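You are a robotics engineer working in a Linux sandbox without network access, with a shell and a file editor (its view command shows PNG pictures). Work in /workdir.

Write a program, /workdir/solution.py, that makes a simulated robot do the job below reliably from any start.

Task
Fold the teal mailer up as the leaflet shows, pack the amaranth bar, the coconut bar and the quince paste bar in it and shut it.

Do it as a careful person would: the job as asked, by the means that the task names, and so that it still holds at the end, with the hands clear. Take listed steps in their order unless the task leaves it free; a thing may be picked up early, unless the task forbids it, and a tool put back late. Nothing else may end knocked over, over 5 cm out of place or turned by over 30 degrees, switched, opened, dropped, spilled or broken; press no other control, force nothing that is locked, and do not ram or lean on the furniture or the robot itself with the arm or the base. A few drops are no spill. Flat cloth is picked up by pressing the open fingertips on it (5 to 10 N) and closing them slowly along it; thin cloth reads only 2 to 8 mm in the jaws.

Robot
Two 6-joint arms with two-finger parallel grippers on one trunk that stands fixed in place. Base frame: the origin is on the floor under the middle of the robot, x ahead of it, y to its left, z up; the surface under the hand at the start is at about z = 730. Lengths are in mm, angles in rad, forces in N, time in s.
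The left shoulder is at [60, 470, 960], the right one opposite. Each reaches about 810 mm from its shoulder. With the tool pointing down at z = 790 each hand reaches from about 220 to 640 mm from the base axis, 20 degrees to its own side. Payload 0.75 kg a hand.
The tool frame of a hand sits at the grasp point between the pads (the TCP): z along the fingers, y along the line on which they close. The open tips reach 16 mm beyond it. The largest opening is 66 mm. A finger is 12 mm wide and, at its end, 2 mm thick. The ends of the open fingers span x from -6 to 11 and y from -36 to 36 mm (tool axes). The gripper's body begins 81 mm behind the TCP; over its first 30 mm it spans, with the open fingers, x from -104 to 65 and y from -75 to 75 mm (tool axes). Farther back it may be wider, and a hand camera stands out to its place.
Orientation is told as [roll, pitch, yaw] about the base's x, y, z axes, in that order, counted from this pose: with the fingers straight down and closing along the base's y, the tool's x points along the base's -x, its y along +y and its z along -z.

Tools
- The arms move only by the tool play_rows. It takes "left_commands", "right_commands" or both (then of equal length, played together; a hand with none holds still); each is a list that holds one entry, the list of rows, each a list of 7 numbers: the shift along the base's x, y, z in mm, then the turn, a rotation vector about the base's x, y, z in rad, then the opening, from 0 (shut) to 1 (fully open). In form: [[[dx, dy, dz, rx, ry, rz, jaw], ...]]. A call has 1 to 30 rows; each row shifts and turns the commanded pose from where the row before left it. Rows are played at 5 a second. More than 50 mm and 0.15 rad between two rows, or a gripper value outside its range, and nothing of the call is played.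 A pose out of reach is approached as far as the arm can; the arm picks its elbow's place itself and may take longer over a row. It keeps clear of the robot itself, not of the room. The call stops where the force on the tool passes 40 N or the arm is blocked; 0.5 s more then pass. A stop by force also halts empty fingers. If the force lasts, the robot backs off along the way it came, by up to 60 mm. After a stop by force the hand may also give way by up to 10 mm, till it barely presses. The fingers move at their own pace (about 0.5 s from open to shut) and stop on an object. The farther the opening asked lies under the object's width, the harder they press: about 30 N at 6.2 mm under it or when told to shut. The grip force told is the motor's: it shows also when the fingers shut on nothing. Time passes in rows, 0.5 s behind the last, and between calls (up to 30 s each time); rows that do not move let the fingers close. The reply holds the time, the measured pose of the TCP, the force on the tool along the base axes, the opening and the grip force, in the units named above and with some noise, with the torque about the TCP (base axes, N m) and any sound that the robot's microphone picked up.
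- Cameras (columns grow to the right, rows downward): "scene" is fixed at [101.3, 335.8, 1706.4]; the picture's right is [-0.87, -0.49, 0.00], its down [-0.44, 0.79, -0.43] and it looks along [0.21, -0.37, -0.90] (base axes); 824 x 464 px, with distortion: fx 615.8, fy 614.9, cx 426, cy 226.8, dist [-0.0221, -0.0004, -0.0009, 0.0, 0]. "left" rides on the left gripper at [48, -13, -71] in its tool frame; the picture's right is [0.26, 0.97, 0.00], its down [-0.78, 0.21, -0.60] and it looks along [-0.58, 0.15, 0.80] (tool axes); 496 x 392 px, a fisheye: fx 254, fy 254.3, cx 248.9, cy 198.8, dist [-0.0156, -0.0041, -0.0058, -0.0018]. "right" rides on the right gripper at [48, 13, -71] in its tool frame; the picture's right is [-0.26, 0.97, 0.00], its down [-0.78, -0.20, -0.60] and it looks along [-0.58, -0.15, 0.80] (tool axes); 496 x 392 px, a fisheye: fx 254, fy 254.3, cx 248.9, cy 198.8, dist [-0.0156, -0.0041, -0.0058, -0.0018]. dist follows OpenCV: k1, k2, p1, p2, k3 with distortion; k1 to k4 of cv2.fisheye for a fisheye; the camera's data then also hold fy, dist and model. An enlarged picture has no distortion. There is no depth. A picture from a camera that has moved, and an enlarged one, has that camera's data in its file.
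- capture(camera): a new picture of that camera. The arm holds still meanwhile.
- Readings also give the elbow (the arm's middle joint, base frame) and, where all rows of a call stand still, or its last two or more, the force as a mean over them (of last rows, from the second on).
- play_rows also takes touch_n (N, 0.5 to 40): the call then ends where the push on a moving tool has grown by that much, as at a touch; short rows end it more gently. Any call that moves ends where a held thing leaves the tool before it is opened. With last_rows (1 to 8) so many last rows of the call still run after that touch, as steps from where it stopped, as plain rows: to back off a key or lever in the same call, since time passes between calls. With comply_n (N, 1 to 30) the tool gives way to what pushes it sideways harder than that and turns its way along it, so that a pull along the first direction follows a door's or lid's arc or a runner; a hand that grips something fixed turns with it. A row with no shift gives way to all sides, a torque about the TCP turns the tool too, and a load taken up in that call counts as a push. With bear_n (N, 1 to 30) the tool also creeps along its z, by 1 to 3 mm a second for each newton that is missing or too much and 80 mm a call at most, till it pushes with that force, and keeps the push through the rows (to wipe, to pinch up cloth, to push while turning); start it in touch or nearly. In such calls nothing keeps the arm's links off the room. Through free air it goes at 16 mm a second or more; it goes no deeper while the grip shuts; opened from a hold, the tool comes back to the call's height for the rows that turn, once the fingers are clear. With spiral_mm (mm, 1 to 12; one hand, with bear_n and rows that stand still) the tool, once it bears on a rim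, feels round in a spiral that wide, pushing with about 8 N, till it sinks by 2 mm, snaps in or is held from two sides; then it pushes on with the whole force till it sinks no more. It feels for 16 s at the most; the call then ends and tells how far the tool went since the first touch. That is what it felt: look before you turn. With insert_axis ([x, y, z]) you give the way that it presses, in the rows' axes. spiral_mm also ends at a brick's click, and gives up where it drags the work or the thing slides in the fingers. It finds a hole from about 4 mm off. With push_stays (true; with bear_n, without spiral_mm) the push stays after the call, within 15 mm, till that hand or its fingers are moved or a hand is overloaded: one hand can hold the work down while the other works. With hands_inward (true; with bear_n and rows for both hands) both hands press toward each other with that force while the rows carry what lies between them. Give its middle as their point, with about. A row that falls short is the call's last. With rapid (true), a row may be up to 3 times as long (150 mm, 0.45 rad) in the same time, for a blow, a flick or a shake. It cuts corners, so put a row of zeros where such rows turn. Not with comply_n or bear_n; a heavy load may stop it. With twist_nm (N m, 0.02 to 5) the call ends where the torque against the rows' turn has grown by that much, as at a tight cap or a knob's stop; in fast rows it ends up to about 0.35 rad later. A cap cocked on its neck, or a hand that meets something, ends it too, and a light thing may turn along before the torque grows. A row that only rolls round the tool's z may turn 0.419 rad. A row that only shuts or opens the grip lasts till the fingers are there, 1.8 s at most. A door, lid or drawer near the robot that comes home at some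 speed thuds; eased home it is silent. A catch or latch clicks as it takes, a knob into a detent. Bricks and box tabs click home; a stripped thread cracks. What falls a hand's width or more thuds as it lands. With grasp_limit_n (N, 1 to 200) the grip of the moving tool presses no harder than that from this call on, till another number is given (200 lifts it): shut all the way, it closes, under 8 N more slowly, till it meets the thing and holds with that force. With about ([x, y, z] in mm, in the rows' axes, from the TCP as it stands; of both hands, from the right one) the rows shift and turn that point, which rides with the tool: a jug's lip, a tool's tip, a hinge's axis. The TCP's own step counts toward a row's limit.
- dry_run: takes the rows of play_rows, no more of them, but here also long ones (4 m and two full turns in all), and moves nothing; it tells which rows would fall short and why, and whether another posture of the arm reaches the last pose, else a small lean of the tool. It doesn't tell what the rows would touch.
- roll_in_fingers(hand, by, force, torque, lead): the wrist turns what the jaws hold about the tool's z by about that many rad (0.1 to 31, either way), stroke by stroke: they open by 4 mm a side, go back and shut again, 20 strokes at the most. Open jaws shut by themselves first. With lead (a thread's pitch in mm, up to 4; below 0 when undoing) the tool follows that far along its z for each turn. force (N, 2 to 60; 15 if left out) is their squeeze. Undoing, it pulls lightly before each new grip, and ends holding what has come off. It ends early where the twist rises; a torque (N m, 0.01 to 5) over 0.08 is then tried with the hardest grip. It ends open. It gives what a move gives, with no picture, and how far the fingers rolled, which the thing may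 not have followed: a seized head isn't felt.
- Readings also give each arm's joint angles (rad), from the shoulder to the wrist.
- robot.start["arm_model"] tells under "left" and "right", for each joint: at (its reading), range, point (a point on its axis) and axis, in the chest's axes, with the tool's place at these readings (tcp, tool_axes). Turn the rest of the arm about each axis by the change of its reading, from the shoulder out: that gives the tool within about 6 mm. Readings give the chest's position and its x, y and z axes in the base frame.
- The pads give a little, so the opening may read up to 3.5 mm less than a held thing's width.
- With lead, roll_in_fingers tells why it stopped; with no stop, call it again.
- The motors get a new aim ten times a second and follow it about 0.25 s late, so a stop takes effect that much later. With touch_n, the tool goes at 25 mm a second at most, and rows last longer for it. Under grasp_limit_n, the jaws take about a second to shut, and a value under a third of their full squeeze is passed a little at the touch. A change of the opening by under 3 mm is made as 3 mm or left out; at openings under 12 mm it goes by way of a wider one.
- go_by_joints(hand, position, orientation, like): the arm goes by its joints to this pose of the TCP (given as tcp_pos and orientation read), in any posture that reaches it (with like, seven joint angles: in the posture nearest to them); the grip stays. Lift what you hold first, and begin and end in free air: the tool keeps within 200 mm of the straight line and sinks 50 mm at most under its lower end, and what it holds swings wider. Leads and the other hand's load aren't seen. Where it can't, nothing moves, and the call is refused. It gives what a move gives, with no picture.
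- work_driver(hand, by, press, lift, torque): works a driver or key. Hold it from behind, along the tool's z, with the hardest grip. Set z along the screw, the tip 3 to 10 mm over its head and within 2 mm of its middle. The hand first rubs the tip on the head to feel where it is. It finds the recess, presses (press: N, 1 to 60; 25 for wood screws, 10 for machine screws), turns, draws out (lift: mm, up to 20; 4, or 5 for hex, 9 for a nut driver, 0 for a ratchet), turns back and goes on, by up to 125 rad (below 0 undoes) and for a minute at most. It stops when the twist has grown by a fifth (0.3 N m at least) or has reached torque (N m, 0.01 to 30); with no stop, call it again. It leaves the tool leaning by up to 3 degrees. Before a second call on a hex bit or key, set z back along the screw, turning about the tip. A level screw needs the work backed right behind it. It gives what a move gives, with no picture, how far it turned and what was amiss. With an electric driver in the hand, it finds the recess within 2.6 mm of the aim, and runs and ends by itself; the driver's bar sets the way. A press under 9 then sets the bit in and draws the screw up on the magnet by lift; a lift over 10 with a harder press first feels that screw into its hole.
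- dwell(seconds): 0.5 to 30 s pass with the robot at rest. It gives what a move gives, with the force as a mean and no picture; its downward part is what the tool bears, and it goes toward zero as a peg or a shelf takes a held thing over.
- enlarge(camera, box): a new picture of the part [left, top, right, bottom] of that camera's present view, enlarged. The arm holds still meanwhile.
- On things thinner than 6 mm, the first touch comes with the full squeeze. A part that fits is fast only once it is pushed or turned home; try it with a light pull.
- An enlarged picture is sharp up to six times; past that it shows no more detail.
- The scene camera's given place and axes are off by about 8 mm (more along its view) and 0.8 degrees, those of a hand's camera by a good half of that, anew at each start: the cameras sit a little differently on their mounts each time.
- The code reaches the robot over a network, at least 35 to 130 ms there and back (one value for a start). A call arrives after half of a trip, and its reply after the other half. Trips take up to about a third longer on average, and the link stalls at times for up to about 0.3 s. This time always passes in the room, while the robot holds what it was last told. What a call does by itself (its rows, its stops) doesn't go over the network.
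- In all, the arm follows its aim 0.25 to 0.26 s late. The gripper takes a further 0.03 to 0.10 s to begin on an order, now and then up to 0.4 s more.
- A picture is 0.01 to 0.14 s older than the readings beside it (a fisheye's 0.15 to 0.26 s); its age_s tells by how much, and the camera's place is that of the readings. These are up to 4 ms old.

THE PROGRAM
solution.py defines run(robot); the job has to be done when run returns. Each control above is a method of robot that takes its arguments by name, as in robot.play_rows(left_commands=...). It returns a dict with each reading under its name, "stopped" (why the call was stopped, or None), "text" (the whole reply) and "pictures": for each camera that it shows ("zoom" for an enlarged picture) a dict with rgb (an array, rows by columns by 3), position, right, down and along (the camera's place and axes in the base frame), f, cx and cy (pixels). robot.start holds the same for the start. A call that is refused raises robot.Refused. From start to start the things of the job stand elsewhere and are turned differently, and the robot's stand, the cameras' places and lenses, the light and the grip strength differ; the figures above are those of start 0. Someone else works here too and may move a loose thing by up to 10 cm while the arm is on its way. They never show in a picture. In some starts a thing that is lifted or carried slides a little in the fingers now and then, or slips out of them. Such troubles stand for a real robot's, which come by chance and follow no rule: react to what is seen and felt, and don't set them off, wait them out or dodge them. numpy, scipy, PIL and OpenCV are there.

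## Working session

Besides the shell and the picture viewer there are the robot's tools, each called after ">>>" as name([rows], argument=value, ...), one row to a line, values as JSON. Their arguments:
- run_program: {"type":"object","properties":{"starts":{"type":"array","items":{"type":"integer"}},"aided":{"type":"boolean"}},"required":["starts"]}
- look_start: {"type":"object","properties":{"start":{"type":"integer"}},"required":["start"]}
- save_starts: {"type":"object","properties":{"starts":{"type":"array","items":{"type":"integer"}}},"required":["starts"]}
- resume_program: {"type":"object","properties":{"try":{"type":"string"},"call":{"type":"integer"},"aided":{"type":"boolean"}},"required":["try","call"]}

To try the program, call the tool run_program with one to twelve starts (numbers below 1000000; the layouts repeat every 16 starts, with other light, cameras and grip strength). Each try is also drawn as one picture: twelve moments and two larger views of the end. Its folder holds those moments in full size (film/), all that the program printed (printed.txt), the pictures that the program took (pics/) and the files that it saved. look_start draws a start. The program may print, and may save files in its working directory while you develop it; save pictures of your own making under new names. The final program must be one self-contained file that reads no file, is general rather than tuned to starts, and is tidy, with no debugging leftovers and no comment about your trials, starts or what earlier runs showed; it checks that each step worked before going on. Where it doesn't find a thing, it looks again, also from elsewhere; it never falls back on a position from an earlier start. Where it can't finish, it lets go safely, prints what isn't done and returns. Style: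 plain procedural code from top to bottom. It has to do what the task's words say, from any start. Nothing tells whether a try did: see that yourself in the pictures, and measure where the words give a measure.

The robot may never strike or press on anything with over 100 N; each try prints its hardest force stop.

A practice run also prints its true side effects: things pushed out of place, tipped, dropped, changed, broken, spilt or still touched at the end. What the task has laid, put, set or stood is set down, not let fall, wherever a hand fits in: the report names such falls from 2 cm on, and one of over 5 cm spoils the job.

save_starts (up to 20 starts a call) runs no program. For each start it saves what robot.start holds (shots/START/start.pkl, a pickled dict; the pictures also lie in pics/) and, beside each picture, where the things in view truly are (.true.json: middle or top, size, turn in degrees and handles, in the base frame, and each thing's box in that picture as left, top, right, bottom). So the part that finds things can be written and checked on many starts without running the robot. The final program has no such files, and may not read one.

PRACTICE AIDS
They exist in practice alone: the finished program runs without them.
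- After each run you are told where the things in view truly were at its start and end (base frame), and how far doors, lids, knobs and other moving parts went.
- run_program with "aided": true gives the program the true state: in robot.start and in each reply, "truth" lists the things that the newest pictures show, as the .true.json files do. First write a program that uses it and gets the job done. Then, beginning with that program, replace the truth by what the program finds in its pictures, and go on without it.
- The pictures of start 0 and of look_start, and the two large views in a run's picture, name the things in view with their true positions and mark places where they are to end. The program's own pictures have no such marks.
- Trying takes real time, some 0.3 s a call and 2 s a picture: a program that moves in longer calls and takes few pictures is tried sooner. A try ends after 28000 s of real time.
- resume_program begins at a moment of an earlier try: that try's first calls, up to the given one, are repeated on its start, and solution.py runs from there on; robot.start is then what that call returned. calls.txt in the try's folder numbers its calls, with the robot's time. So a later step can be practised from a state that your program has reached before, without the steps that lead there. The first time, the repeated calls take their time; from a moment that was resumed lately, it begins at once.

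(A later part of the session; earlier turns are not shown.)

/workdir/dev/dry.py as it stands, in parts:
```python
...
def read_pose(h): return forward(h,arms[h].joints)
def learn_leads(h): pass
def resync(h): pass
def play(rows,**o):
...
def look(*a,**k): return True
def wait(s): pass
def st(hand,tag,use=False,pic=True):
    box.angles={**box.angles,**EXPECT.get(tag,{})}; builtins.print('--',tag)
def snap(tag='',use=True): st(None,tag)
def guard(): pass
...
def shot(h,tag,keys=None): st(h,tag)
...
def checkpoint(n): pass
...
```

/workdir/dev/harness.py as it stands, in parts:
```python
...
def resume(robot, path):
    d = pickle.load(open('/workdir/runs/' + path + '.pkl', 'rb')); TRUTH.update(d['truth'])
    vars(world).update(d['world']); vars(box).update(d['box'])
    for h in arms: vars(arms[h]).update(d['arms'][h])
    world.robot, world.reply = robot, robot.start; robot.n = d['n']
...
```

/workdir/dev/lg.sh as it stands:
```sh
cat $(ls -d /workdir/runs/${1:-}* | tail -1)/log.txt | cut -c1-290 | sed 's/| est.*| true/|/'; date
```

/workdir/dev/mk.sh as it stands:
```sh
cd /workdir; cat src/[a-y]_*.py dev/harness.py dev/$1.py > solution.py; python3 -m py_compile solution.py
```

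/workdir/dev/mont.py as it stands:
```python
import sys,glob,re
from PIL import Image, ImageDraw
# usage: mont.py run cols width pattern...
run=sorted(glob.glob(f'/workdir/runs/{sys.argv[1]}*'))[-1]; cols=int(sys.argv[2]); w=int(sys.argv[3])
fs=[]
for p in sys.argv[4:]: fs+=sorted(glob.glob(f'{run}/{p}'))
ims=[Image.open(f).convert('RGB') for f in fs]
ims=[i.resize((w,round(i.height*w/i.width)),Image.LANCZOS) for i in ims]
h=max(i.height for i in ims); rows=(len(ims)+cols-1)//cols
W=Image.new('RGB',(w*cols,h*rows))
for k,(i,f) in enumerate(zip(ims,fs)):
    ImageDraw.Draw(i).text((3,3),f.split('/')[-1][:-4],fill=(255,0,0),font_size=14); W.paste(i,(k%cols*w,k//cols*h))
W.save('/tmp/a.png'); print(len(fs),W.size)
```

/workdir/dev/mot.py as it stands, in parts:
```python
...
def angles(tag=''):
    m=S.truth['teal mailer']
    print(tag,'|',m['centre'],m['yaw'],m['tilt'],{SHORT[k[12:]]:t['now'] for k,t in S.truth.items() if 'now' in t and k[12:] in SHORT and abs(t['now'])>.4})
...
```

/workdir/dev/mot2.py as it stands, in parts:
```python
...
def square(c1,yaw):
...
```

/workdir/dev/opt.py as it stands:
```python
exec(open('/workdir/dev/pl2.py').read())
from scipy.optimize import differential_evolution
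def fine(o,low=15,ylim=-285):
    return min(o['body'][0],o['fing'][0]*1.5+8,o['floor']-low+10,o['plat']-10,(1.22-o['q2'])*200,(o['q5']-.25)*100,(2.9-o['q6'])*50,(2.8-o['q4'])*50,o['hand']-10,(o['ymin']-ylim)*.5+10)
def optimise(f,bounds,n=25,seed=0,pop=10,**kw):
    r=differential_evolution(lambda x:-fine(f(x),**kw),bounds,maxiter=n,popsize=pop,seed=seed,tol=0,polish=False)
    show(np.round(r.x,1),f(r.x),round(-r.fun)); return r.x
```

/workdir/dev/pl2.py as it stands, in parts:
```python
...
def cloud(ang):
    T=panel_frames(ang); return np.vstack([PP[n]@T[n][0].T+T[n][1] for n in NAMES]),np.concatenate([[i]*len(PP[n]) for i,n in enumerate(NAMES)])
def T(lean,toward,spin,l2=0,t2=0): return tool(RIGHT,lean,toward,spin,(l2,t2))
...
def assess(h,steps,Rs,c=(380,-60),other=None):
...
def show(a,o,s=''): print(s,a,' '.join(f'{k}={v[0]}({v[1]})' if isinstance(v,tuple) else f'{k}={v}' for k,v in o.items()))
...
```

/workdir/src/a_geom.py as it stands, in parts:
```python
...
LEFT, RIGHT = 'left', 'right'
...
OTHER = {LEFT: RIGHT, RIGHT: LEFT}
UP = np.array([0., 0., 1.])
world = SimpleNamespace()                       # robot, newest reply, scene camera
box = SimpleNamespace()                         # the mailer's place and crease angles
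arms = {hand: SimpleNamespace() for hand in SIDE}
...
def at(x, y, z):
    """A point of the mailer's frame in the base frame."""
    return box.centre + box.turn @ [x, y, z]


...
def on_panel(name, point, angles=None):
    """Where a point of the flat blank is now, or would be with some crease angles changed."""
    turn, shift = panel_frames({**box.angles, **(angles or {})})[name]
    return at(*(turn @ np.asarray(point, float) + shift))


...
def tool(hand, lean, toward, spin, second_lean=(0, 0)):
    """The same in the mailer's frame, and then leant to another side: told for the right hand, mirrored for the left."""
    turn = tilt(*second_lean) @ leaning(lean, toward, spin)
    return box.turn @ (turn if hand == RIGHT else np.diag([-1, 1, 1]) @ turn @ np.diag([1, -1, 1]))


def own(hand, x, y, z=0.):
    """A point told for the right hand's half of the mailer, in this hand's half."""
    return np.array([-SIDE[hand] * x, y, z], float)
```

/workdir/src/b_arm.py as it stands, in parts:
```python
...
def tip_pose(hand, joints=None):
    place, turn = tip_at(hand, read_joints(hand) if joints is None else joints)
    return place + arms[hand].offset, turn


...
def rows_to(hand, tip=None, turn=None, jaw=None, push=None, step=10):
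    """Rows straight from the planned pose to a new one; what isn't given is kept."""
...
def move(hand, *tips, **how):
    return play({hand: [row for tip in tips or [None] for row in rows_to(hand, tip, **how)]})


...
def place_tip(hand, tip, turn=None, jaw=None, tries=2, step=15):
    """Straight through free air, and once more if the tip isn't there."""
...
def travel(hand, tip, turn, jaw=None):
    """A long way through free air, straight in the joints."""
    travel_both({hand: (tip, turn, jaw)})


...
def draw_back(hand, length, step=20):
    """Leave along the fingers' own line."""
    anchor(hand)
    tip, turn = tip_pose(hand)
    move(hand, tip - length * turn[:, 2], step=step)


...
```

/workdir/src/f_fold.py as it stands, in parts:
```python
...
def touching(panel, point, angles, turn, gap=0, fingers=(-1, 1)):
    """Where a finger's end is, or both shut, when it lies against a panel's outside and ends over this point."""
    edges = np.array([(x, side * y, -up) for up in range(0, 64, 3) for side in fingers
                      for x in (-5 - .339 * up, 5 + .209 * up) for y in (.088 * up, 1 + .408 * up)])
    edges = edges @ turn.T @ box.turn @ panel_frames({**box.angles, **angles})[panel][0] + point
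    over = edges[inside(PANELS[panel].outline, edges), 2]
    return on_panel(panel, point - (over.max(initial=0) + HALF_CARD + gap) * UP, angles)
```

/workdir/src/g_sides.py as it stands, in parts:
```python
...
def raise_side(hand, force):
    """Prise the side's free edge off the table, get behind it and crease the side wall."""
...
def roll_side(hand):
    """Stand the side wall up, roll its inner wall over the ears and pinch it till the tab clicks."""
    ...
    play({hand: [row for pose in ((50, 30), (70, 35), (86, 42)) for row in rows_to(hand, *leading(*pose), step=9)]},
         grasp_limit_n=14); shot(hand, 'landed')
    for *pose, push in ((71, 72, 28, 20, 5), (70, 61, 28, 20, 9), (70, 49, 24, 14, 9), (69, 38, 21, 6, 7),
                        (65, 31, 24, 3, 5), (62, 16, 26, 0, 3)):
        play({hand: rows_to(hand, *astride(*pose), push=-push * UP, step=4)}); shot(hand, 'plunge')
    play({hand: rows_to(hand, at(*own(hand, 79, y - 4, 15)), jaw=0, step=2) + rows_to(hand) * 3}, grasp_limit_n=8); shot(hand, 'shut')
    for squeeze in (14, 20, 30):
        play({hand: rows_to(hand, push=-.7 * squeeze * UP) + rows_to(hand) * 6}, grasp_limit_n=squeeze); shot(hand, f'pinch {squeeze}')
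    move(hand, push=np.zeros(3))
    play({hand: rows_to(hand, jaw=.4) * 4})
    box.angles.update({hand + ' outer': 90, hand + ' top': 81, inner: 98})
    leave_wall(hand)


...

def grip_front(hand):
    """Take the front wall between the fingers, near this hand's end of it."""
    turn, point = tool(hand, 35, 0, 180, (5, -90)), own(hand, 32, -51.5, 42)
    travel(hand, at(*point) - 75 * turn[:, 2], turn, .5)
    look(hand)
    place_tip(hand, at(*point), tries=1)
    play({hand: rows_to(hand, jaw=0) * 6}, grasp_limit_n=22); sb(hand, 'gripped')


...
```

>>> resume_program(try="047_start15", call=286, aided=true)

```text
start 15: the program ran to its end; ended at 659 s after 66 calls; force stops 0; side effects: gift box flap is still touched; picture: runs/048_start15/film.png
truly, at the start (base frame, mm): teal mailer middle [295.0, -44.0, 731.0], turned -120.0 degrees; amaranth bar middle [446.0, 205.0, 738.0], turned -85.0 degrees; teal mailer inside top [299.0, -46.0, 733.0], turned -120.0 degrees; coconut bar middle [249.0, 225.0, 738.0], turned -98.0 degrees; quince paste bar middle [563.0, 185.0, 738.0], turned 134.0 degrees; teal mailer front wall middle [225.0, -5.0, 731.0], turned to 0.0 degrees (shut 90.0, open 0.0); teal mailer back wall middle [366.0, -85.0, 731.0], turned to -0.0 degrees (shut 90.0, open 0.0); teal mailer left outer wall middle [351.0, 54.0, 731.0], turned to -0.0 degrees (shut 90.0, open 0.0); teal mailer left inner wall middle [383.0, 110.0, 731.0], turned to -0.0 degrees (shut 90.0, open 0.0); teal mailer left front ear middle [277.0, 84.0, 731.0], turned to -0.0 degrees (shut 90.0, open 0.0); teal mailer right outer wall middle [239.0, -143.0, 731.0], turned to -0.0 degrees (shut 90.0, open 0.0); teal mailer left back ear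 middle [415.0, 5.0, 731.0], turned to 0.0 degrees (shut 90.0, open 0.0); teal mailer right front ear middle [175.0, -94.0, 731.0], turned to -0.0 degrees (shut 90.0, open 0.0); teal mailer left wall top middle [368.0, 82.0, 731.0], turned to -0.0 degrees (shut 90.0, open 0.0); teal mailer right back ear middle [314.0, -173.0, 731.0], turned to 0.0 degrees (shut 90.0, open 0.0); teal mailer right wall top middle [223.0, -171.0, 731.0], turned to -0.0 degrees (shut 90.0, open 0.0)
truly, at the end (base frame, mm): teal mailer middle [332.0, -75.0, 812.0], turned -70.0 degrees; amaranth bar middle [446.0, 205.0, 738.0], turned -85.0 degrees; teal mailer inside top [335.0, -74.0, 813.0], turned -70.0 degrees; coconut bar middle [249.0, 225.0, 738.0], turned -98.0 degrees; quince paste bar middle [563.0, 185.0, 738.0], turned 134.0 degrees; teal mailer front wall middle [284.0, -93.0, 844.0], turned to 88.2 degrees (shut 90.0, open 0.0); teal mailer back wall middle [382.0, -57.0, 839.0], turned to 88.3 degrees (shut 90.0, open 0.0); teal mailer lid middle [384.0, -58.0, 918.0], turned to 6.0 degrees (shut 90.0, open 0.0); teal mailer right front ear middle [333.0, -162.0, 841.0], turned to 85.3 degrees (shut 90.0, open 0.0); teal mailer right back ear middle [389.0, -142.0, 838.0], turned to 85.7 degrees (shut 90.0, open 0.0); teal mailer left inner wall middle [307.0, -3.0, 844.0], turned to 97.5 degrees (shut 90.0, open 0.0); teal mailer left wall top middle [308.0, 1.0, 872.0], turned to 81.7 degrees (shut 90.0, open 0.0); teal mailer left outer wall middle [305.0, 3.0, 843.0], turned to 89.6 degrees (shut 90.0, open 0.0); teal mailer left front ear middle [278.0, -10.0, 843.0], turned to 89.4 degrees (shut 90.0, open 0.0); teal mailer left back ear middle [334.0, 10.0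, 840.0], turned to 89.4 degrees (shut 90.0, open 0.0); teal mailer tuck flap middle [359.0, -67.0, 970.0], turned to 84.0 degrees (shut 90.0, open 0.0)
truly, parts that move: teal mailer front wall turns from 90 (shut) to 0 (open) degrees: 0 at the start, 0 to 88.9 on the way, 88.2 at the end; teal mailer back wall turns from 90 (shut) to 0 (open) degrees: -0 at the start, -0 to 90.4 on the way, 88.3 at the end; teal mailer left outer wall turns from 90 (shut) to 0 (open) degrees: -0 at the start, -0 to 90.4 on the way, 89.6 at the end; teal mailer left inner wall turns from 90 (shut) to 0 (open) degrees: -0 at the start, -0 to 101.6 on the way, 97.5 at the end; teal mailer left front ear turns from 90 (shut) to 0 (open) degrees: -0 at the start, -0 to 91.2 on the way, 89.4 at the end; teal mailer right outer wall turns from 90 (shut) to 0 (open) degrees: -0 at the start, -0.2 to 12.5 on the way, 0.3 at the end; teal mailer left back ear turns from 90 (shut) to 0 (open) degrees: 0 at the start, 0 to 90 on the way, 89.4 at the end; teal mailer right front ear turns from 90 (shut) to 0 (open) degrees: -0 at the start, -0 to 92.1 on the way, 85.3 at the end
```

```bash
cd /workdir; sh dev/lg.sh
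```

```text
[288 t=560] left wall LFear=89 Linner=98 Louter=90 Ltop=81 RFear=78 LBear=89 front=88 RBear=87 back=87 lid=7 tuck=104 [367.0, -45.0] -89.0 0 tip [-112.1  -46.1  118.6] miss [-2.1 -1.1 -1.4] F [ 6  3 -1] w 26.3
look left 0 [5.  5.  2.5] moved [ 0. -0.  0.] offset [0.  0.  0.7]
   gripped l tip [-33.  -48.6  42.9] plan [-30.  -51.1  44.4] F [-3.7 -1.6  3.6] w 0.0
[298 t=592] gripped Lwing=4 lid=9 tuck=85 [316.0, -117.0] -87.0 13 tip [-33.  -48.6  42.9] miss [-3.   2.5 -1.5] F [-4 -2  4] w 0.0
[301 t=595] carried Rtop=2 [315.0, -115.0] -87.0 7 tip [-36.  -52.3  40.4] miss [-6.  -1.2 -3.9] F [1 1 1] w 0.0
look left 0 [5.  5.  2.5] moved [ 0. -0.  0.] offset [0.  0.  0.7]
look left 0 [5.  5.  2.5] moved [0. 0. 0.] offset [0.  0.  0.7]
[305 t=597] pressed  [315.0, -115.0] -87.0 7 tip [-47.2 -57.1  22.7] miss [-17.2  -6.  -21.7] F [0 1 2] w 0.0
CHECKPOINT c11 after call 305 clock 597.4
look right 10 [1.8 1.4 2.1] moved [ 7.   3.9 -2.3] offset [ 0.4  0.1 -0.8]
[314 t=610] prised RBear=86 back=90 [358.0, -86.0] -76.0 10 tip [179.5 -27.6  54.8] miss [ 1.6 -0.6 -1. ] F [-3  4 -2] w 40.0
  TEXT 316 the right wrist leant on something, up to 5 N
[317 t=617] up RFear=86 Rtop=8 lid=5 Rinner=7 [356.0, -4.0] -70.0 10 tip [ 28.7 -25.1  93.9] miss [ 0.4 -0.4 -2.4] F [ 5 -2  0] w 40.0
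[321 t=624] raised tuck=80 [353.0, -63.0] -65.0 20 tip [125.9 -24.3 133.4] miss [ 0.2 -0.5 -1.9] F [ 0  0 -4] w 40.0
CHECKPOINT c12 after call 321 clock 624.5
look right 7 [3.2 2.9 1.9] moved [ 2.1  2.9 -1.5] offset [ 0.4  0.1 -2.8]
[324 t=626] over tuck=85 [374.0, -88.0] -64.0 0 tip [214.  -17.   95.1] miss [0. 0. 0.] F [-3  4 -1] w 28.1
[327 t=632] landed lid=7 [372.0, -49.0] -72.0 6 tip [ 88.  -17.2  80. ] miss [ 0.7 -0.1 -0.5] F [ 4 -3  1] w 28.1
[329 t=634] plunge tuck=103 [378.0, -45.0] -72.0 1 tip [ 89.1 -21.4  59.1] miss [ 5.  -4.3 -8.2] F [-1  0  1] w 28.1
[331 t=635] plunge lid=9 tuck=121 [379.0, -45.0] -72.0 0 tip [ 90.7 -24.2  43. ] miss [  7.5  -7.  -13.3] F [0 1 3] w 28.1
[333 t=637] plunge tuck=126 [380.0, -42.0] -71.0 0 tip [ 89.7 -20.8  36. ] miss [  8.   -3.4 -10.2] F [ 5 -2  3] w 24.8
[335 t=639] plunge lid=7 tuck=132 [379.0, -38.0] -71.0 0 tip [ 85.7 -20.5  29.5] miss [ 6.3 -2.6 -7.4] F [ 5 -2  3] w 21.8
[337 t=640] plunge tuck=137 [378.0, -36.0] -71.0 0 tip [ 81.5 -19.3  25.7] miss [ 4.5 -1.4 -4.7] F [ 5 -3  4] w 25.2
[339 t=642] plunge  [378.0, -35.0] -71.0 0 tip [ 77.9 -15.8  17. ] miss [2.9 2.2 1. ] F [ 6 -2  5] w 25.2
[341 t=644] shut  [373.0, -35.0] -72.0 0 tip [ 81.1 -22.7  14.9] miss [ 2.1 -0.7 -0.1] F [-4  3 -1] w 0.0
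[343 t=647] pinch 14 front=85 back=89 [370.0, -36.0] -72.0 1 tip [ 84.4 -25.6   8.1] miss [ 5.4 -3.6 -6.9] F [-3  2 10] w 0.0
[345 t=649] pinch 20 lid=5 [362.0, -40.0] -71.0 0 tip [ 88.5 -30.2   1.3] miss [  9.5  -8.2 -13.7] F [-3  3  6] w 0.0
[347 t=652] pinch 30  [361.0, -41.0] -71.0 0 tip [ 89.7 -31.2  -0.8] miss [ 10.7  -9.2 -15.8] F [-4  3 13] w 0.0
[351 t=658] left wall front=88 tuck=84 [332.0, -75.0] -70.0 3 tip [111.2 -44.7 118.8] miss [ 1.2  0.3 -1.2] F [-5  3 -3] w 25.9
CHECKPOINT c13 after call 351 clock 658.3
[352 t=658] end (5) | [332.0, -75.0] -70.0 3 LFear=89 Linner=98 Louter=90 Ltop=82 RFear=85 LBear=89 front=88 RBear=86 back=88 lid=6 tuck=84 Rinner=7
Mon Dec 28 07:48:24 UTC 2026
```

```bash
cd /workdir; python3 - <<'E'
s=open('src/g_sides.py').read()
i=s.index('def grip_front')
s=s[:i]
head='''

# ---------------------------------------------------------------- the ears

def grip_front(hand):
    """Take the front wall between the fingers, near this hand's end of it."""
    turn = tool(hand, 37, 0, 180)

    def point():
        return on_panel('front', own(hand, 33, -94))

    travel(hand, at(*own(hand, 120, -70, 150)), turn, .5)
    travel(hand, point() - 50 * turn[:, 2], turn)
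    look(hand)
    place_tip(hand, point(), tries=1)
    play({hand: rows_to(hand, jaw=0) * 6}, grasp_limit_n=22); shot(hand, 'gripped')


def carry(hand, x, y):
    """Slide the mailer by the wall in the fingers."""
    shift = np.array([x, y, box.centre[2]]) - box.centre
    move(hand, tip_pose(hand, arms[hand].joints)[0] + shift, step=10)
    box.centre = box.centre + shift


def let_go_front(hand):
    play({hand: rows_to(hand, push=np.zeros(3)) + rows_to(hand, jaw=.4) * 3})
    draw_back(hand, 110)


def fold_ear(hand, end):
    """Push an ear round with the shut fingers, far enough for it to stay square."""
    name = f'{hand} {end} ear'
    turn = tool(hand, 45, -27, -54) if end == 'back' else tool(hand, 43, -10, -50)

    def place(angle, gap=0):
        height = 51.5 + np.interp(angle, [30, 110], [12, 34])
        return touching(name, own(hand, 118, height if end == 'back' else -height), {name: angle}, turn, gap)

    travel(hand, place(0, 8) - 70 * turn[:, 2], turn, 0)
    look(hand)
    place_tip(hand, place(0, 8), tries=1)
    move(hand, *[place(angle) for angle in (0, 23, 47, 70, 90, 112, 133, 155)], step=9)
    wait(15)
    move(hand, *[place(angle, 3) for angle in (130, 105, 80)], step=12)
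    draw_back(hand, 70)
    box.angles[name] = 90; shot(hand, name)


def nudge_back(hand):
    """Bring the back wall upright again by a push on the lid."""
    turn = tool(hand, 38, 0, 0, (12, 90))

    def place(angle, gap=0):
        return touching('lid', own(hand, 20, 195), {'back': angle}, turn, gap)

    travel(hand, at(*own(hand, 170, 70, 190)), turn, 0)
    travel(hand, place(60, 6) - 60 * turn[:, 2], turn)
    place_tip(hand, place(60, 6), tries=1)
    move(hand, *[place(angle) for angle in (70, 80, 91)], step=9); shot(hand, 'nudging')
    move(hand, place(78, 3), step=12)
    draw_back(hand, 60)
    box.angles['back'] = 85; shot(hand, 'nudged')
    travel(hand, at(*own(hand, 190, 30, 190)), turn)
'''
open('src/g_sides.py','w').write(head+s.rstrip()+'\n')
E
cat > dev/f14.py <<'E'
def body(robot):
    resume(robot, '032_start15/c6')
    for hand in (RIGHT, LEFT):
        grip_front(OTHER[hand]); move(OTHER[hand], push=-12 * UP); look(OTHER[hand])
        fold_ear(hand, 'front'); fold_ear(hand, 'back'); guard()
        box.angles['back'] = 70
        if hand == RIGHT: travel(RIGHT, at(190, -40, 150), tool(RIGHT, 37, 0, 180)); let_go_front(LEFT)
    nudge_back(LEFT); checkpoint('c7')
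    raise_side(LEFT, 9); guard(); checkpoint('c8')
    roll_side(LEFT); guard(); checkpoint('c9')
    let_go_front(RIGHT); travel(RIGHT, at(220, -27, 160), tool(RIGHT, 10, 0, 90), .6)
    grip_front(LEFT); carry(LEFT, 385, 25); shot(LEFT, 'carried'); move(LEFT, push=-12 * UP); look(LEFT); del world.home; shot(LEFT, 'pressed'); guard(); checkpoint('c11')
    raise_side(RIGHT, 9); guard(); checkpoint('c12')
    roll_side(RIGHT); checkpoint('c13')
    snap('end')
E
sed -i 's/del world.home/vars(world).pop("home", 0)/' dev/f14.py
sed -i "s/def st(hand,tag,use=False,pic=True):/def st(hand,tag,use=False,pic=True):\n    if tag=='plunge': box.angles.update({hand+' outer':90,hand+' top':90,hand+' inner':70})/" dev/dry.py
sh dev/mk.sh f14; python3 dev/dry.py "{}" | grep -v '^-- p[il]'
```

```text
-- gripped
-- right front ear
r  18 body (5, 'rail/right wing') fing (-5, 'right back ear') hand 82 low 35 plat 79 q2 0.63 q3 2.04 q5 0.33 q4 2.3 q6 2.2
-- right back ear
-- gripped
-- left front ear
l  18 body (16, 'rail/left wing') fing (-5, 'left back ear') hand 83 low 29 plat 87 q2 0.76 q3 1.65 q5 0.20 q4 2.3 q6 2.0
l  6 body (25, 'rail/left wing') fing (20, 'left front ear') hand 88 low 61 plat 87 q2 0.70 q3 1.70 q5 0.20 q4 2.2 q6 1.9
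l draw_back 4 body (63, 'housing/left wing') fing (34, 'left front ear') hand 99 low 74 plat 88 q2 0.58 q3 1.93 q5 0.27 q4 2.2 q6 1.9
-- left back earTraceback (most recent call last):
  File "/workdir/dev/dry.py", line 43, in <module>
    body(Fake())
    ~~~~^^^^^^^^
  File "<string>", line 1120, in body
  File "<string>", line 981, in nudge_back
  File "<string>", line 367, in travel
  File "<string>", line 371, in travel_both
  File "<string>", line 358, in rows_by_joints
  File "<string>", line 232, in joints_for
GiveUp: a place is out of the left arm's reach
```

```bash
cd /workdir; sed -i "s/fold_ear(hand, 'front'); fold_ear(hand, 'back')/fold_ear(hand, 'back'); box.angles['back'] = 72; fold_ear(hand, 'front')/" dev/f14.py
python3 - <<'E'
s=open('/workdir/src/g_sides.py').read()
s=s.replace("turn = tool(hand, 38, 0, 0, (12, 90))","turn = tool(hand, 38, 0, 0, (8, 90))").replace("own(hand, 20, 195)","own(hand, 30, 195)").replace("place(60, 6) - 60 * turn","place(60, 6) - 45 * turn")
open('/workdir/src/g_sides.py','w').write(s)
E
sh dev/mk.sh f14; python3 dev/dry.py "{}" | grep -v '^-- p[il]'
```

```text
-- gripped
r  18 body (5, 'rail/right wing') fing (-5, 'right back ear') hand 82 low 35 plat 79 q2 0.63 q3 2.04 q5 0.33 q4 2.3 q6 2.2
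-- right back ear
-- right front ear
-- gripped
l  18 body (16, 'rail/left wing') fing (-5, 'left back ear') hand 83 low 29 plat 87 q2 0.76 q3 1.65 q5 0.20 q4 2.3 q6 2.0
l  6 body (23, 'cube/left front ear') fing (22, 'back') hand 88 low 61 plat 87 q2 0.70 q3 1.70 q5 0.20 q4 2.2 q6 1.9
l draw_back 4 body (53, 'cube/left front ear') fing (40, 'left back ear') hand 99 low 74 plat 88 q2 0.58 q3 1.93 q5 0.27 q4 2.2 q6 1.9
-- left back ear
-- left front ear
-- nudging
-- nudged
-- prised
l  4 body (62, 'rail/left wing') fing (5, 'left inner') hand 99 low 70 plat 45 q2 0.53 q3 1.84 q5 0.45 q4 0.6 q6 2.8
l swing 24 body (22, 'cube/tuck') fing (-2, 'left inner') hand 42 low 70 plat 45 q2 0.68 q3 1.30 q5 0.45 q4 0.5 q6 2.8
-- up
-- raised
l travel 4 body (93, 'cube/left wing') fing (21, 'left inner') hand 99 low 99 plat 83 q2 0.36 q3 1.75 q5 0.67 q4 0.5 q6 2.8
-- over
l place_tip 5 body (41, 'rail/left inner') fing (39, 'left inner') hand 99 low 95 plat 55 q2 0.48 q3 1.95 q5 0.53 q4 0.6 q6 2.8
l  14 body (39, 'cube/left wing') fing (-6, 'left inner') hand 93 low 99 plat 50 q2 0.53 q3 1.66 q5 0.55 q4 0.6 q6 2.8
-- landed
-- shut
-- left wall
r  32 body (80, 'rail/right wing') fing (52, 'tuck') hand 99 low 99 plat 74 q2 0.15 q3 2.09 q5 0.60 q4 1.0 q6 2.8
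-- gripped
-- carried
-- pressed
-- prised
r  4 body (62, 'rail/right wing') fing (6, 'right inner') hand 99 low 70 plat 53 q2 0.51 q3 1.92 q5 0.38 q4 0.6 q6 2.9
r swing 24 body (22, 'cube/tuck') fing (-2, 'right inner') hand 42 low 70 plat 53 q2 0.62 q3 1.43 q5 0.39 q4 0.6 q6 2.9
-- up
-- raised
r travel 4 body (93, 'cube/right wing') fing (21, 'right inner') hand 99 low 99 plat 83 q2 0.32 q3 1.83 q5 0.62 q4 0.5 q6 2.9
-- over
r place_tip 5 body (41, 'rail/right inner') fing (39, 'right inner') hand 99 low 95 plat 63 q2 0.45 q3 2.01 q5 0.47 q4 0.6 q6 3.0
r  14 body (39, 'cube/right wing') fing (-6, 'right inner') hand 93 low 99 plat 53 q2 0.48 q3 1.76 q5 0.49 q4 0.5 q6 2.9
-- landed
-- shut
-- left wall
-- end
```

```bash
cd /workdir; grep CHECK runs/032_start15/log.txt
```

```text
CHECKPOINT c6 after call 156 clock 312.0
CHECKPOINT c7 after call 202 clock 438.4
```

>>> resume_program(try="032_start15", call=156, aided=true)

```text
start 15: the program ran to its end; ended at 459 s after 51 calls; force stops 0; side effects: gift box front is still touched; gift box right front ear is still touched; picture: runs/049_start15/film.png
truly, at the start (base frame, mm): teal mailer middle [295.0, -44.0, 731.0], turned -120.0 degrees; amaranth bar middle [446.0, 205.0, 738.0], turned -85.0 degrees; teal mailer inside top [299.0, -46.0, 733.0], turned -120.0 degrees; coconut bar middle [249.0, 225.0, 738.0], turned -98.0 degrees; quince paste bar middle [563.0, 185.0, 738.0], turned 134.0 degrees; teal mailer front wall middle [225.0, -5.0, 731.0], turned to 0.0 degrees (shut 90.0, open 0.0); teal mailer back wall middle [366.0, -85.0, 731.0], turned to -0.0 degrees (shut 90.0, open 0.0); teal mailer left outer wall middle [351.0, 54.0, 731.0], turned to -0.0 degrees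 (shut 90.0, open 0.0); teal mailer left inner wall middle [383.0, 110.0, 731.0], turned to -0.0 degrees (shut 90.0, open 0.0); teal mailer left front ear middle [277.0, 84.0, 731.0], turned to -0.0 degrees (shut 90.0, open 0.0); teal mailer right outer wall middle [239.0, -143.0, 731.0], turned to -0.0 degrees (shut 90.0, open 0.0); teal mailer left back ear middle [415.0, 5.0, 731.0], turned to 0.0 degrees (shut 90.0, open 0.0); teal mailer right front ear middle [175.0, -94.0, 731.0], turned to -0.0 degrees (shut 90.0, open 0.0); teal mailer left wall top middle [368.0, 82.0, 731.0], turned to -0.0 degrees (shut 90.0, open 0.0); teal mailer right back ear middle [314.0, -173.0, 731.0], turned to 0.0 degrees (shut 90.0, open 0.0); teal mailer right wall top middle [223.0, -171.0, 731.0], turned to -0.0 degrees (shut 90.0, open 0.0)
truly, at the end (base frame, mm): teal mailer middle [344.0, -63.0, 732.0], turned -88.0 degrees; amaranth bar middle [446.0, 205.0, 738.0], turned -85.0 degrees; teal mailer inside top [348.0, -63.0, 733.0], turned -88.0 degrees; coconut bar middle [249.0, 225.0, 738.0], turned -98.0 degrees; quince paste bar middle [563.0, 185.0, 738.0], turned 134.0 degrees; teal mailer right front ear middle [317.0, -145.0, 760.0], turned to 87.6 degrees (shut 90.0, open 0.0); teal mailer front wall middle [292.0, -65.0, 761.0], turned to 89.6 degrees (shut 90.0, open 0.0); teal mailer right outer wall middle [347.0, -176.0, 732.0], turned to 0.6 degrees (shut 90.0, open 0.0); teal mailer left wall top middle [339.0, 82.0, 732.0], turned to 0.3 degrees (shut 90.0, open 0.0); teal mailer left inner wall middle [338.0, 114.0, 733.0], turned to -0.0 degrees (shut 90.0, open 0.0); teal mailer left front ear middle [312.0, 11.0, 760.0], turned to 101.8 degrees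 (shut 90.0, open 0.0); teal mailer right back ear middle [390.0, -143.0, 767.0], turned to 86.2 degrees (shut 90.0, open 0.0); teal mailer left outer wall middle [340.0, 50.0, 732.0], turned to 0.5 degrees (shut 90.0, open 0.0); teal mailer left back ear middle [385.0, 17.0, 767.0], turned to 92.3 degrees (shut 90.0, open 0.0); teal mailer right wall top middle [349.0, -209.0, 732.0], turned to -0.0 degrees (shut 90.0, open 0.0); teal mailer back wall middle [408.0, -61.0, 758.0], turned to 64.6 degrees (shut 90.0, open 0.0)
truly, parts that move: teal mailer front wall turns from 90 (shut) to 0 (open) degrees: 0 at the start, 0 to 138.2 on the way, 89.6 at the end; teal mailer back wall turns from 90 (shut) to 0 (open) degrees: -0 at the start, -0 to 90.8 on the way, 64.6 at the end; teal mailer left outer wall turns from 90 (shut) to 0 (open) degrees: -0 at the start, -0 to 0.9 on the way, 0.5 at the end; teal mailer left inner wall turns from 90 (shut) to 0 (open) degrees: -0 at the start, -0 to 0.1 on the way, -0 at the end; teal mailer left front ear turns from 90 (shut) to 0 (open) degrees: -0 at the start, -7.1 to 169.4 on the way, 101.8 at the end; teal mailer right outer wall turns from 90 (shut) to 0 (open) degrees: -0 at the start, -0 to 0.8 on the way, 0.6 at the end; teal mailer left back ear turns from 90 (shut) to 0 (open) degrees: 0 at the start, -10 to 154.5 on the way, 92.3 at the end; teal mailer right front ear turns from 90 (shut) to 0 (open) degrees: -0 at the start, -7.1 to 162.3 on the way, 87.6 at the end
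```

```bash
cd /workdir; sh dev/lg.sh
```

```text
look left 69 [1.  0.5 1.3] moved [ 3.3  1.9 -0.6] offset [0. 0. 0.]
[162 t=324] gripped tuck=103 lid=8 front=90 back=82 [368.0, -52.0] -88.0 0 tip [-29.2 -57.5  43. ] miss [3.2 2.  1.7] F [-2 -2  2] w 2.6
look left 40 [1.  0.3 1.7] moved [ 1.8 -0.9  3.5] offset [ 0.   0.  -0.6]
look right 173 [0.4 0.3 0.3] moved [-4.4  8.4 -0.4] offset [0.4 0.1 0.5]
[172 t=355] right back ear front=88 back=69 RBear=86 [368.0, -50.0] -88.0 0 tip [135.4  -5.6  81.5] miss [-0.7 -0.3  2.3] F [-3  3 -3] w 0.0
look right 122 [0.4 0.7 1.1] moved [3.7 0.9 1.6] offset [0.4 0.1 0.1]
[180 t=382] right front ear RFear=97 [368.0, -49.0] -88.0 0 tip [140.5 -28.7  84.6] miss [-0.8  0.   1.7] F [-2  3 -4] w 0.0
look right 69 [0.9 0.5 1.2] moved [-0.  -0.6 -3.1] offset [0.4 0.1 1.7]
[189 t=398] gripped front=90 RFear=90 [347.0, -60.0] -89.0 0 tip [ 47.4 -73.6  34.1] miss [ 13.2 -14.5  -6.9] F [-8  8 16] w 2.2
look right 9 [1.6 2.2 2.1] moved [-4.9  7.8  1.6] offset [ 0.4  0.1 -1.4]
look left 138 [0.5 0.3 0.4] moved [-9.5 23.9 -1.1] offset [0.  0.  2.9]
[199 t=432] left back ear LBear=92 back=64 RFear=88 [345.0, -62.0] -88.0 0 tip [-136.3    3.8   86.6] miss [0.7 0.2 0. ] F [ 3  3 -3] w 0.0
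look left 101 [0.4 0.7 1.1] moved [-2.6 -1.4  1.1] offset [0.  0.  1.9]
[207 t=459] left front ear LFear=102 [344.0, -63.0] -88.0 0 tip [-140.8  -29.5   80.9] miss [ 0.5 -0.9 -1.3] F [ 4  2 -4] w 0.0
Traceback (most recent call last):
  File "solution.py", line 1097, in run
    try: body(Spy(robot))
         ~~~~^^^^^^^^^^^^
  File "solution.py", line 1117, in body
    fold_ear(hand, 'back'); box.angles['back'] = 72; fold_ear(hand, 'front'); guard()
                                                                              ~~~~~^^
  File "solution.py", line 1108, in guard
    if d > 12 or abs(m['yaw'] + 90) > 6: raise GiveUp('box moved')
                                         ^^^^^^^^^^^^^^^^^^^^^^^^^
<run_path>.GiveUp: box moved

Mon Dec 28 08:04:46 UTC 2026
```

```bash
cd /workdir; sed -n '180,192p' runs/049_start15/calls.txt | cut -c1-260; ls runs/049_start15/pics | grep png | tr '\n' ' '; python3 dev/mont.py 049 3 496 'pics/*right.png'
```

```text
180 382.4 s capture
181 387.5 s play_rows
182 389.5 s play_rows
183 391.3 s play_rows
184 392.6 s play_rows
185 393.8 s play_rows
186 394.2 s capture
187 395.7 s play_rows
188 398.0 s play_rows
189 398.3 s capture
190 399.7 s play_rows
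191 400.1 s capture
192 406.6 s play_rows
189_left.png 193_left.png 195_left.png 197_right.png 204_right.png 206_right.png 213_right.png 219_right.png 222_right.png 225_right.png 227_left.png 234_left.png 236_left.png 243_left.png 7 (1488, 1176)
```

View /tmp/a.png

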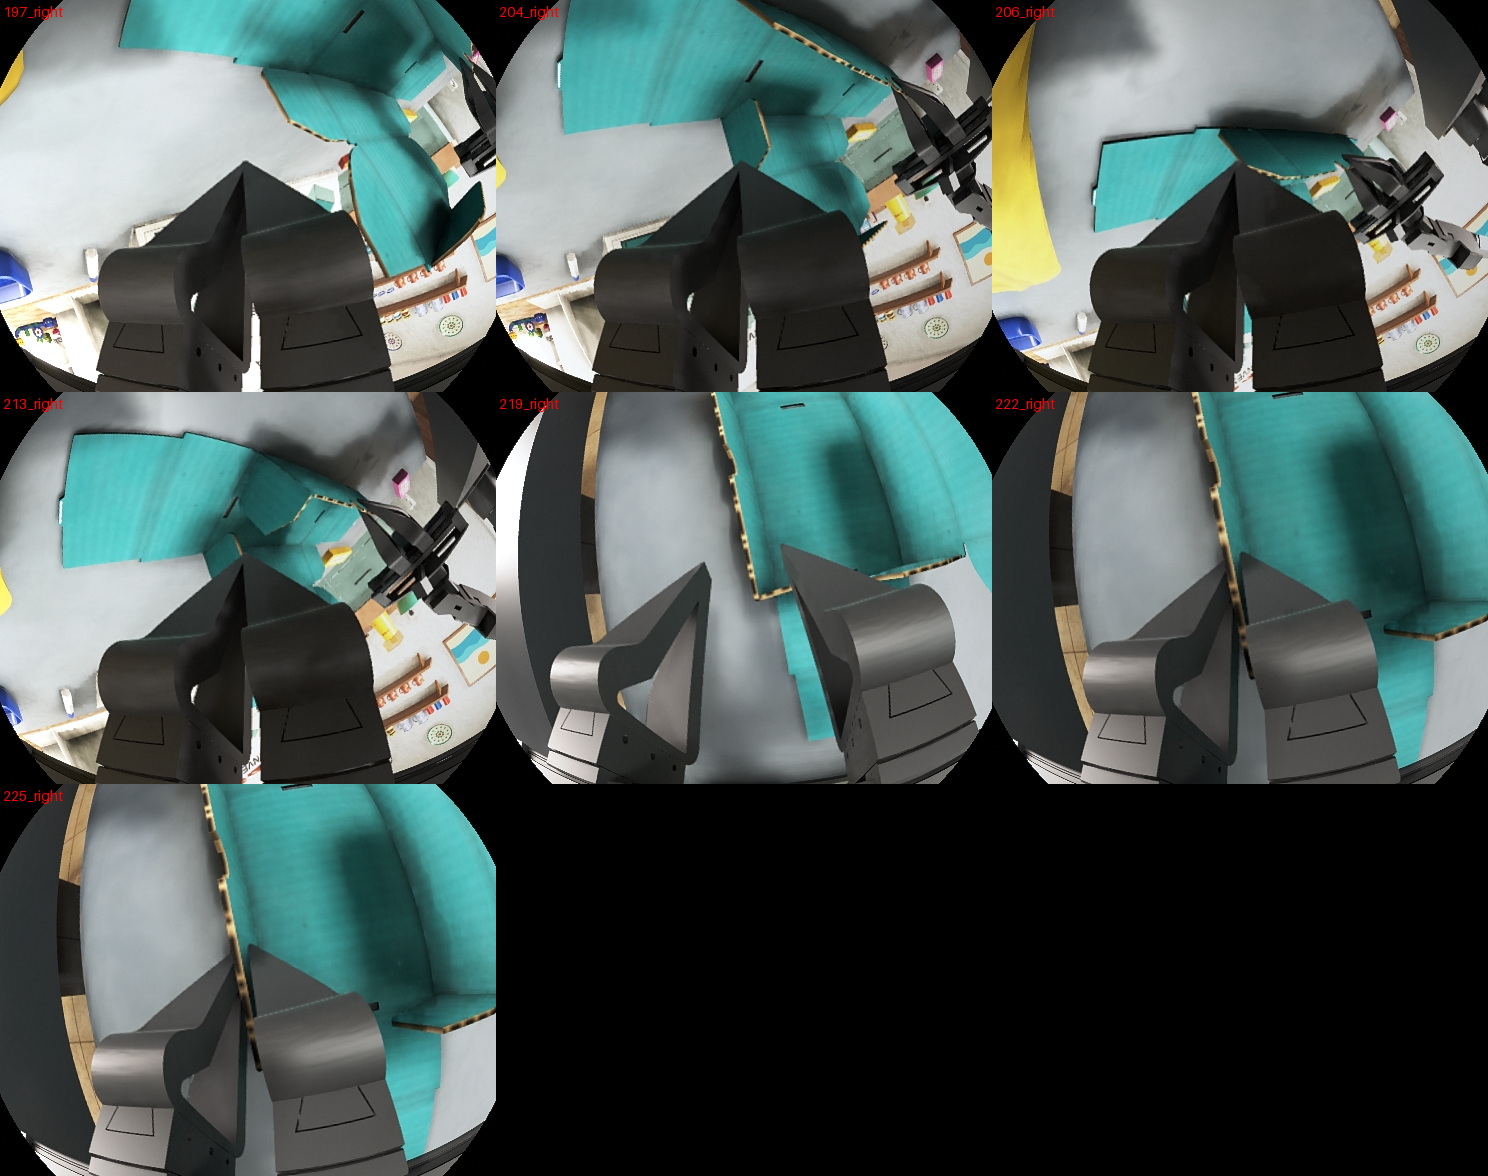

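```bash
cd /workdir; cat > dev/p10.py <<'E'
exec(open('/workdir/dev/opt.py').read())
base={'tuck':104,'front':88,'back':88,'lid':9,'right back ear':90,'right front ear':90,'left back ear':90,'left front ear':90}
C=(378,-40)
b2={**base,'right outer':90,'right top':81,'right inner':98}
def mir(R): return np.diag([-1,1,1])@R@np.diag([1,-1,1])
P=[(LEFT,(-56,-25,101),mir(T(18,0,88,3,-90)),.6),(LEFT,(-43,-25,89),mir(T(18,0,88,3,-90)),.6),(LEFT,(-84,-24,12),mir(T(0,0,90,10,-90)),.15),(LEFT,(-45,-30,34),mir(T(43,-10,-50)),0)]
c=cloud(b2)
def f(lean,x,l2,z=46,spin=180):
    R=T(lean,0,spin,l2,-90); p=np.array([x,-53,z],float)
    s=[(p,c,.05,('front',),False),(p,c,.4,('front',),False),(p-40*R[:,2],c,.4,('front',),False),(p-80*R[:,2],c,.4,('front',),False)]
    O=[assess(RIGHT,s,R,c=C,other=q) for q in P]; o=O[0]; o['h']=[k['hand'] for k in O]; show((lean,x,l2,z,spin),o)
for a in ((30,30,5),(30,25,5),(33,22,4),(36,20,3),(40,16,3),(28,30,8),(33,26,6)): f(*a)
E
python3 dev/p10.py
```

```text
 (30, 30, 5, 46, 180) body=-4(rail/tuck@1) fing=11(tuck@1) floor=81 plat=58 q5=0.35 q2=0.49 q6=1.8 q4=0.9 hand=35 deep=0 ymin=-74 ymax=-66 h=[35, 21, 40, 65]
 (30, 25, 5, 46, 180) body=-8(rail/tuck@1) fing=10(tuck@1) floor=81 plat=58 q5=0.35 q2=0.5 q6=1.8 q4=0.9 hand=30 deep=0 ymin=-69 ymax=-61 h=[30, 16, 37, 60]
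 (33, 22, 4, 46, 180) body=-5(rail/tuck@1) fing=9(tuck@1) floor=74 plat=60 q5=0.36 q2=0.5 q6=1.6 q4=1.1 hand=33 deep=0 ymin=-66 ymax=-58 h=[33, 19, 38, 57]
 (36, 20, 3, 46, 180) body=-1(rail/tuck@0) fing=9(tuck@1) floor=66 plat=62 q5=0.39 q2=0.52 q6=1.4 q4=1.3 hand=36 deep=0 ymin=-64 ymax=-56 h=[36, 22, 40, 56]
 (40, 16, 3, 46, 180) body=4(rail/tuck@1) fing=10(tuck@1) floor=54 plat=62 q5=0.43 q2=0.53 q6=1.2 q4=1.5 hand=40 deep=0 ymin=-60 ymax=-52 h=[40, 26, 42, 52]
 (28, 30, 8, 46, 180) body=-6(rail/tuck@0) fing=15(tuck@1) floor=85 plat=52 q5=0.29 q2=0.48 q6=1.9 q4=0.8 hand=31 deep=0 ymin=-74 ymax=-66 h=[31, 17, 38, 65]
 (33, 26, 6, 46, 180) body=-3(rail/tuck@0) fing=13(tuck@1) floor=73 plat=56 q5=0.32 q2=0.49 q6=1.6 q4=1.2 hand=36 deep=0 ymin=-70 ymax=-62 h=[36, 22, 42, 61]
```

```bash
cd /workdir; python3 - <<'E'
s=open('src/b_arm.py').read()
s=s.replace('''def learn_leads''','''def set_jaw(hand, jaw, **options):
    """Open or shut the fingers where they are."""
    arms[hand].jaw = jaw
    return play({hand: [[0.] * 6 + [float(jaw)]] * 3}, **options)


def learn_leads''')
open('src/b_arm.py','w').write(s)
s=open('src/g_sides.py').read()
s=s.replace("turn = tool(hand, 37, 0, 180)","turn = tool(hand, 37, 0, 180, (2, -90))").replace("own(hand, 33, -94)","own(hand, 31, -97.5)")
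s=s.replace("play({hand: rows_to(hand, jaw=0) * 6}, grasp_limit_n=22)","set_jaw(hand, 0, grasp_limit_n=22)")
s=s.replace("play({hand: rows_to(hand, push=np.zeros(3)) + rows_to(hand, jaw=.4) * 3})","move(hand, push=np.zeros(3))\n    set_jaw(hand, .4)")
s=s.replace("play({hand: rows_to(hand, jaw=.4) * 4})","set_jaw(hand, .4)")
open('src/g_sides.py','w').write(s)
E
grep -n '\* [0-9]' src/g_sides.py; sh dev/mk.sh f14; python3 dev/dry.py "{}" | grep -v '^--' | cut -c1-150 | head -8
```

```text
101:        return end - side * turn[:, 1] * 14, turn, 28 / OPENING
116:    play({hand: rows_to(hand, at(*own(hand, 79, y - 4, 15)), jaw=0, step=2) + rows_to(hand) * 3}, grasp_limit_n=8); shot(hand, 'shut')
118:        play({hand: rows_to(hand, push=-.7 * squeeze * UP) + rows_to(hand) * 6}, grasp_limit_n=squeeze); shot(hand, f'pinch {squeeze}')
r  18 body (5, 'rail/right wing') fing (-5, 'right back ear') hand 81 low 35 plat 79 q2 0.63 q3 2.04 q5 0.33 q4 2.3 q6 2.2
l  18 body (16, 'rail/left wing') fing (-5, 'left back ear') hand 82 low 29 plat 87 q2 0.76 q3 1.65 q5 0.20 q4 2.3 q6 2.0
l  6 body (23, 'cube/left front ear') fing (22, 'back') hand 87 low 61 plat 87 q2 0.70 q3 1.70 q5 0.20 q4 2.2 q6 1.9
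l draw_back 4 body (53, 'cube/left front ear') fing (40, 'left back ear') hand 99 low 74 plat 88 q2 0.58 q3 1.93 q5 0.27 q4 2.2 q6 1.9
l  4 body (62, 'rail/left wing') fing (5, 'left inner') hand 99 low 70 plat 45 q2 0.53 q3 1.84 q5 0.45 q4 0.6 q6 2.8
l swing 24 body (22, 'cube/tuck') fing (-2, 'left inner') hand 40 low 70 plat 45 q2 0.68 q3 1.30 q5 0.45 q4 0.5 q6 2.8
l travel 4 body (93, 'cube/left wing') fing (21, 'left inner') hand 99 low 99 plat 83 q2 0.36 q3 1.75 q5 0.67 q4 0.5 q6 2.8
l place_tip 5 body (41, 'rail/left inner') fing (39, 'left inner') hand 99 low 95 plat 55 q2 0.48 q3 1.95 q5 0.53 q4 0.6 q6 2.8
```

>>> resume_program(try="032_start15", call=156, aided=true)

```text
start 15: the program ran to its end; ended at 639 s after 171 calls; force stops 0; side effects: gift box front is still touched; picture: runs/050_start15/film.png
truly, at the start (base frame, mm): teal mailer middle [295.0, -44.0, 731.0], turned -120.0 degrees; amaranth bar middle [446.0, 205.0, 738.0], turned -85.0 degrees; teal mailer inside top [299.0, -46.0, 733.0], turned -120.0 degrees; coconut bar middle [249.0, 225.0, 738.0], turned -98.0 degrees; quince paste bar middle [563.0, 185.0, 738.0], turned 134.0 degrees; teal mailer front wall middle [225.0, -5.0, 731.0], turned to 0.0 degrees (shut 90.0, open 0.0); teal mailer back wall middle [366.0, -85.0, 731.0], turned to -0.0 degrees (shut 90.0, open 0.0); teal mailer left outer wall middle [351.0, 54.0, 731.0], turned to -0.0 degrees (shut 90.0, open 0.0); teal mailer left inner wall middle [383.0, 110.0, 731.0], turned to -0.0 degrees (shut 90.0, open 0.0); teal mailer left front ear middle [277.0, 84.0, 731.0], turned to -0.0 degrees (shut 90.0, open 0.0); teal mailer right outer wall middle [239.0, -143.0, 731.0], turned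 to -0.0 degrees (shut 90.0, open 0.0); teal mailer left back ear middle [415.0, 5.0, 731.0], turned to 0.0 degrees (shut 90.0, open 0.0); teal mailer right front ear middle [175.0, -94.0, 731.0], turned to -0.0 degrees (shut 90.0, open 0.0); teal mailer left wall top middle [368.0, 82.0, 731.0], turned to -0.0 degrees (shut 90.0, open 0.0); teal mailer right back ear middle [314.0, -173.0, 731.0], turned to 0.0 degrees (shut 90.0, open 0.0); teal mailer right wall top middle [223.0, -171.0, 731.0], turned to -0.0 degrees (shut 90.0, open 0.0)
truly, at the end (base frame, mm): teal mailer middle [376.0, 35.0, 732.0], turned -90.0 degrees; amaranth bar middle [446.0, 205.0, 738.0], turned -85.0 degrees; teal mailer inside top [380.0, 35.0, 733.0], turned -90.0 degrees; coconut bar middle [249.0, 225.0, 738.0], turned -98.0 degrees; quince paste bar middle [563.0, 185.0, 738.0], turned 134.0 degrees; teal mailer front wall middle [323.0, 35.0, 761.0], turned to 88.7 degrees (shut 90.0, open 0.0); teal mailer left front ear middle [346.0, 115.0, 760.0], turned to 89.4 degrees (shut 90.0, open 0.0); teal mailer left inner wall middle [375.0, 112.0, 763.0], turned to 98.8 degrees (shut 90.0, open 0.0); teal mailer left wall top middle [375.0, 116.0, 791.0], turned to 80.4 degrees (shut 90.0, open 0.0); teal mailer left outer wall middle [375.0, 119.0, 761.0], turned to 89.6 degrees (shut 90.0, open 0.0); teal mailer right inner wall middle [376.0, -55.0, 792.0], turned to 56.7 degrees (shut 90.0, open 0.0); teal mailer right wall top middle [376.0, -84.0, 781.0], turned to 57.2 degrees (shut 90.0, open 0.0); teal mailer right lid wing middle [424.0, -58.0, 841.0], turned to -0.1 degrees (shut 90.0, open 0.0); teal mailer right front ear middle [346.0, -45.0, 760.0], turned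 to 88.5 degrees (shut 90.0, open 0.0); teal mailer back wall middle [428.0, 36.0, 762.0], turned to 88.6 degrees (shut 90.0, open 0.0); teal mailer right outer wall middle [376.0, -66.0, 755.0], turned to 51.2 degrees (shut 90.0, open 0.0)
truly, parts that move: teal mailer front wall turns from 90 (shut) to 0 (open) degrees: 0 at the start, 0 to 88.7 on the way, 88.7 at the end; teal mailer back wall turns from 90 (shut) to 0 (open) degrees: -0 at the start, -0 to 92.3 on the way, 88.6 at the end; teal mailer left outer wall turns from 90 (shut) to 0 (open) degrees: -0 at the start, -0 to 90.6 on the way, 89.6 at the end; teal mailer left inner wall turns from 90 (shut) to 0 (open) degrees: -0 at the start, -0 to 102.9 on the way, 98.8 at the end; teal mailer left front ear turns from 90 (shut) to 0 (open) degrees: -0 at the start, -0.7 to 155.8 on the way, 89.4 at the end; teal mailer right outer wall turns from 90 (shut) to 0 (open) degrees: -0 at the start, -0 to 90.4 on the way, 51.2 at the end; teal mailer left back ear turns from 90 (shut) to 0 (open) degrees: 0 at the start, -1.1 to 155.4 on the way, 89.4 at the end; teal mailer right front ear turns from 90 (shut) to 0 (open) degrees: -0 at the start, -0.7 to 152.8 on the way, 88.5 at the end
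```

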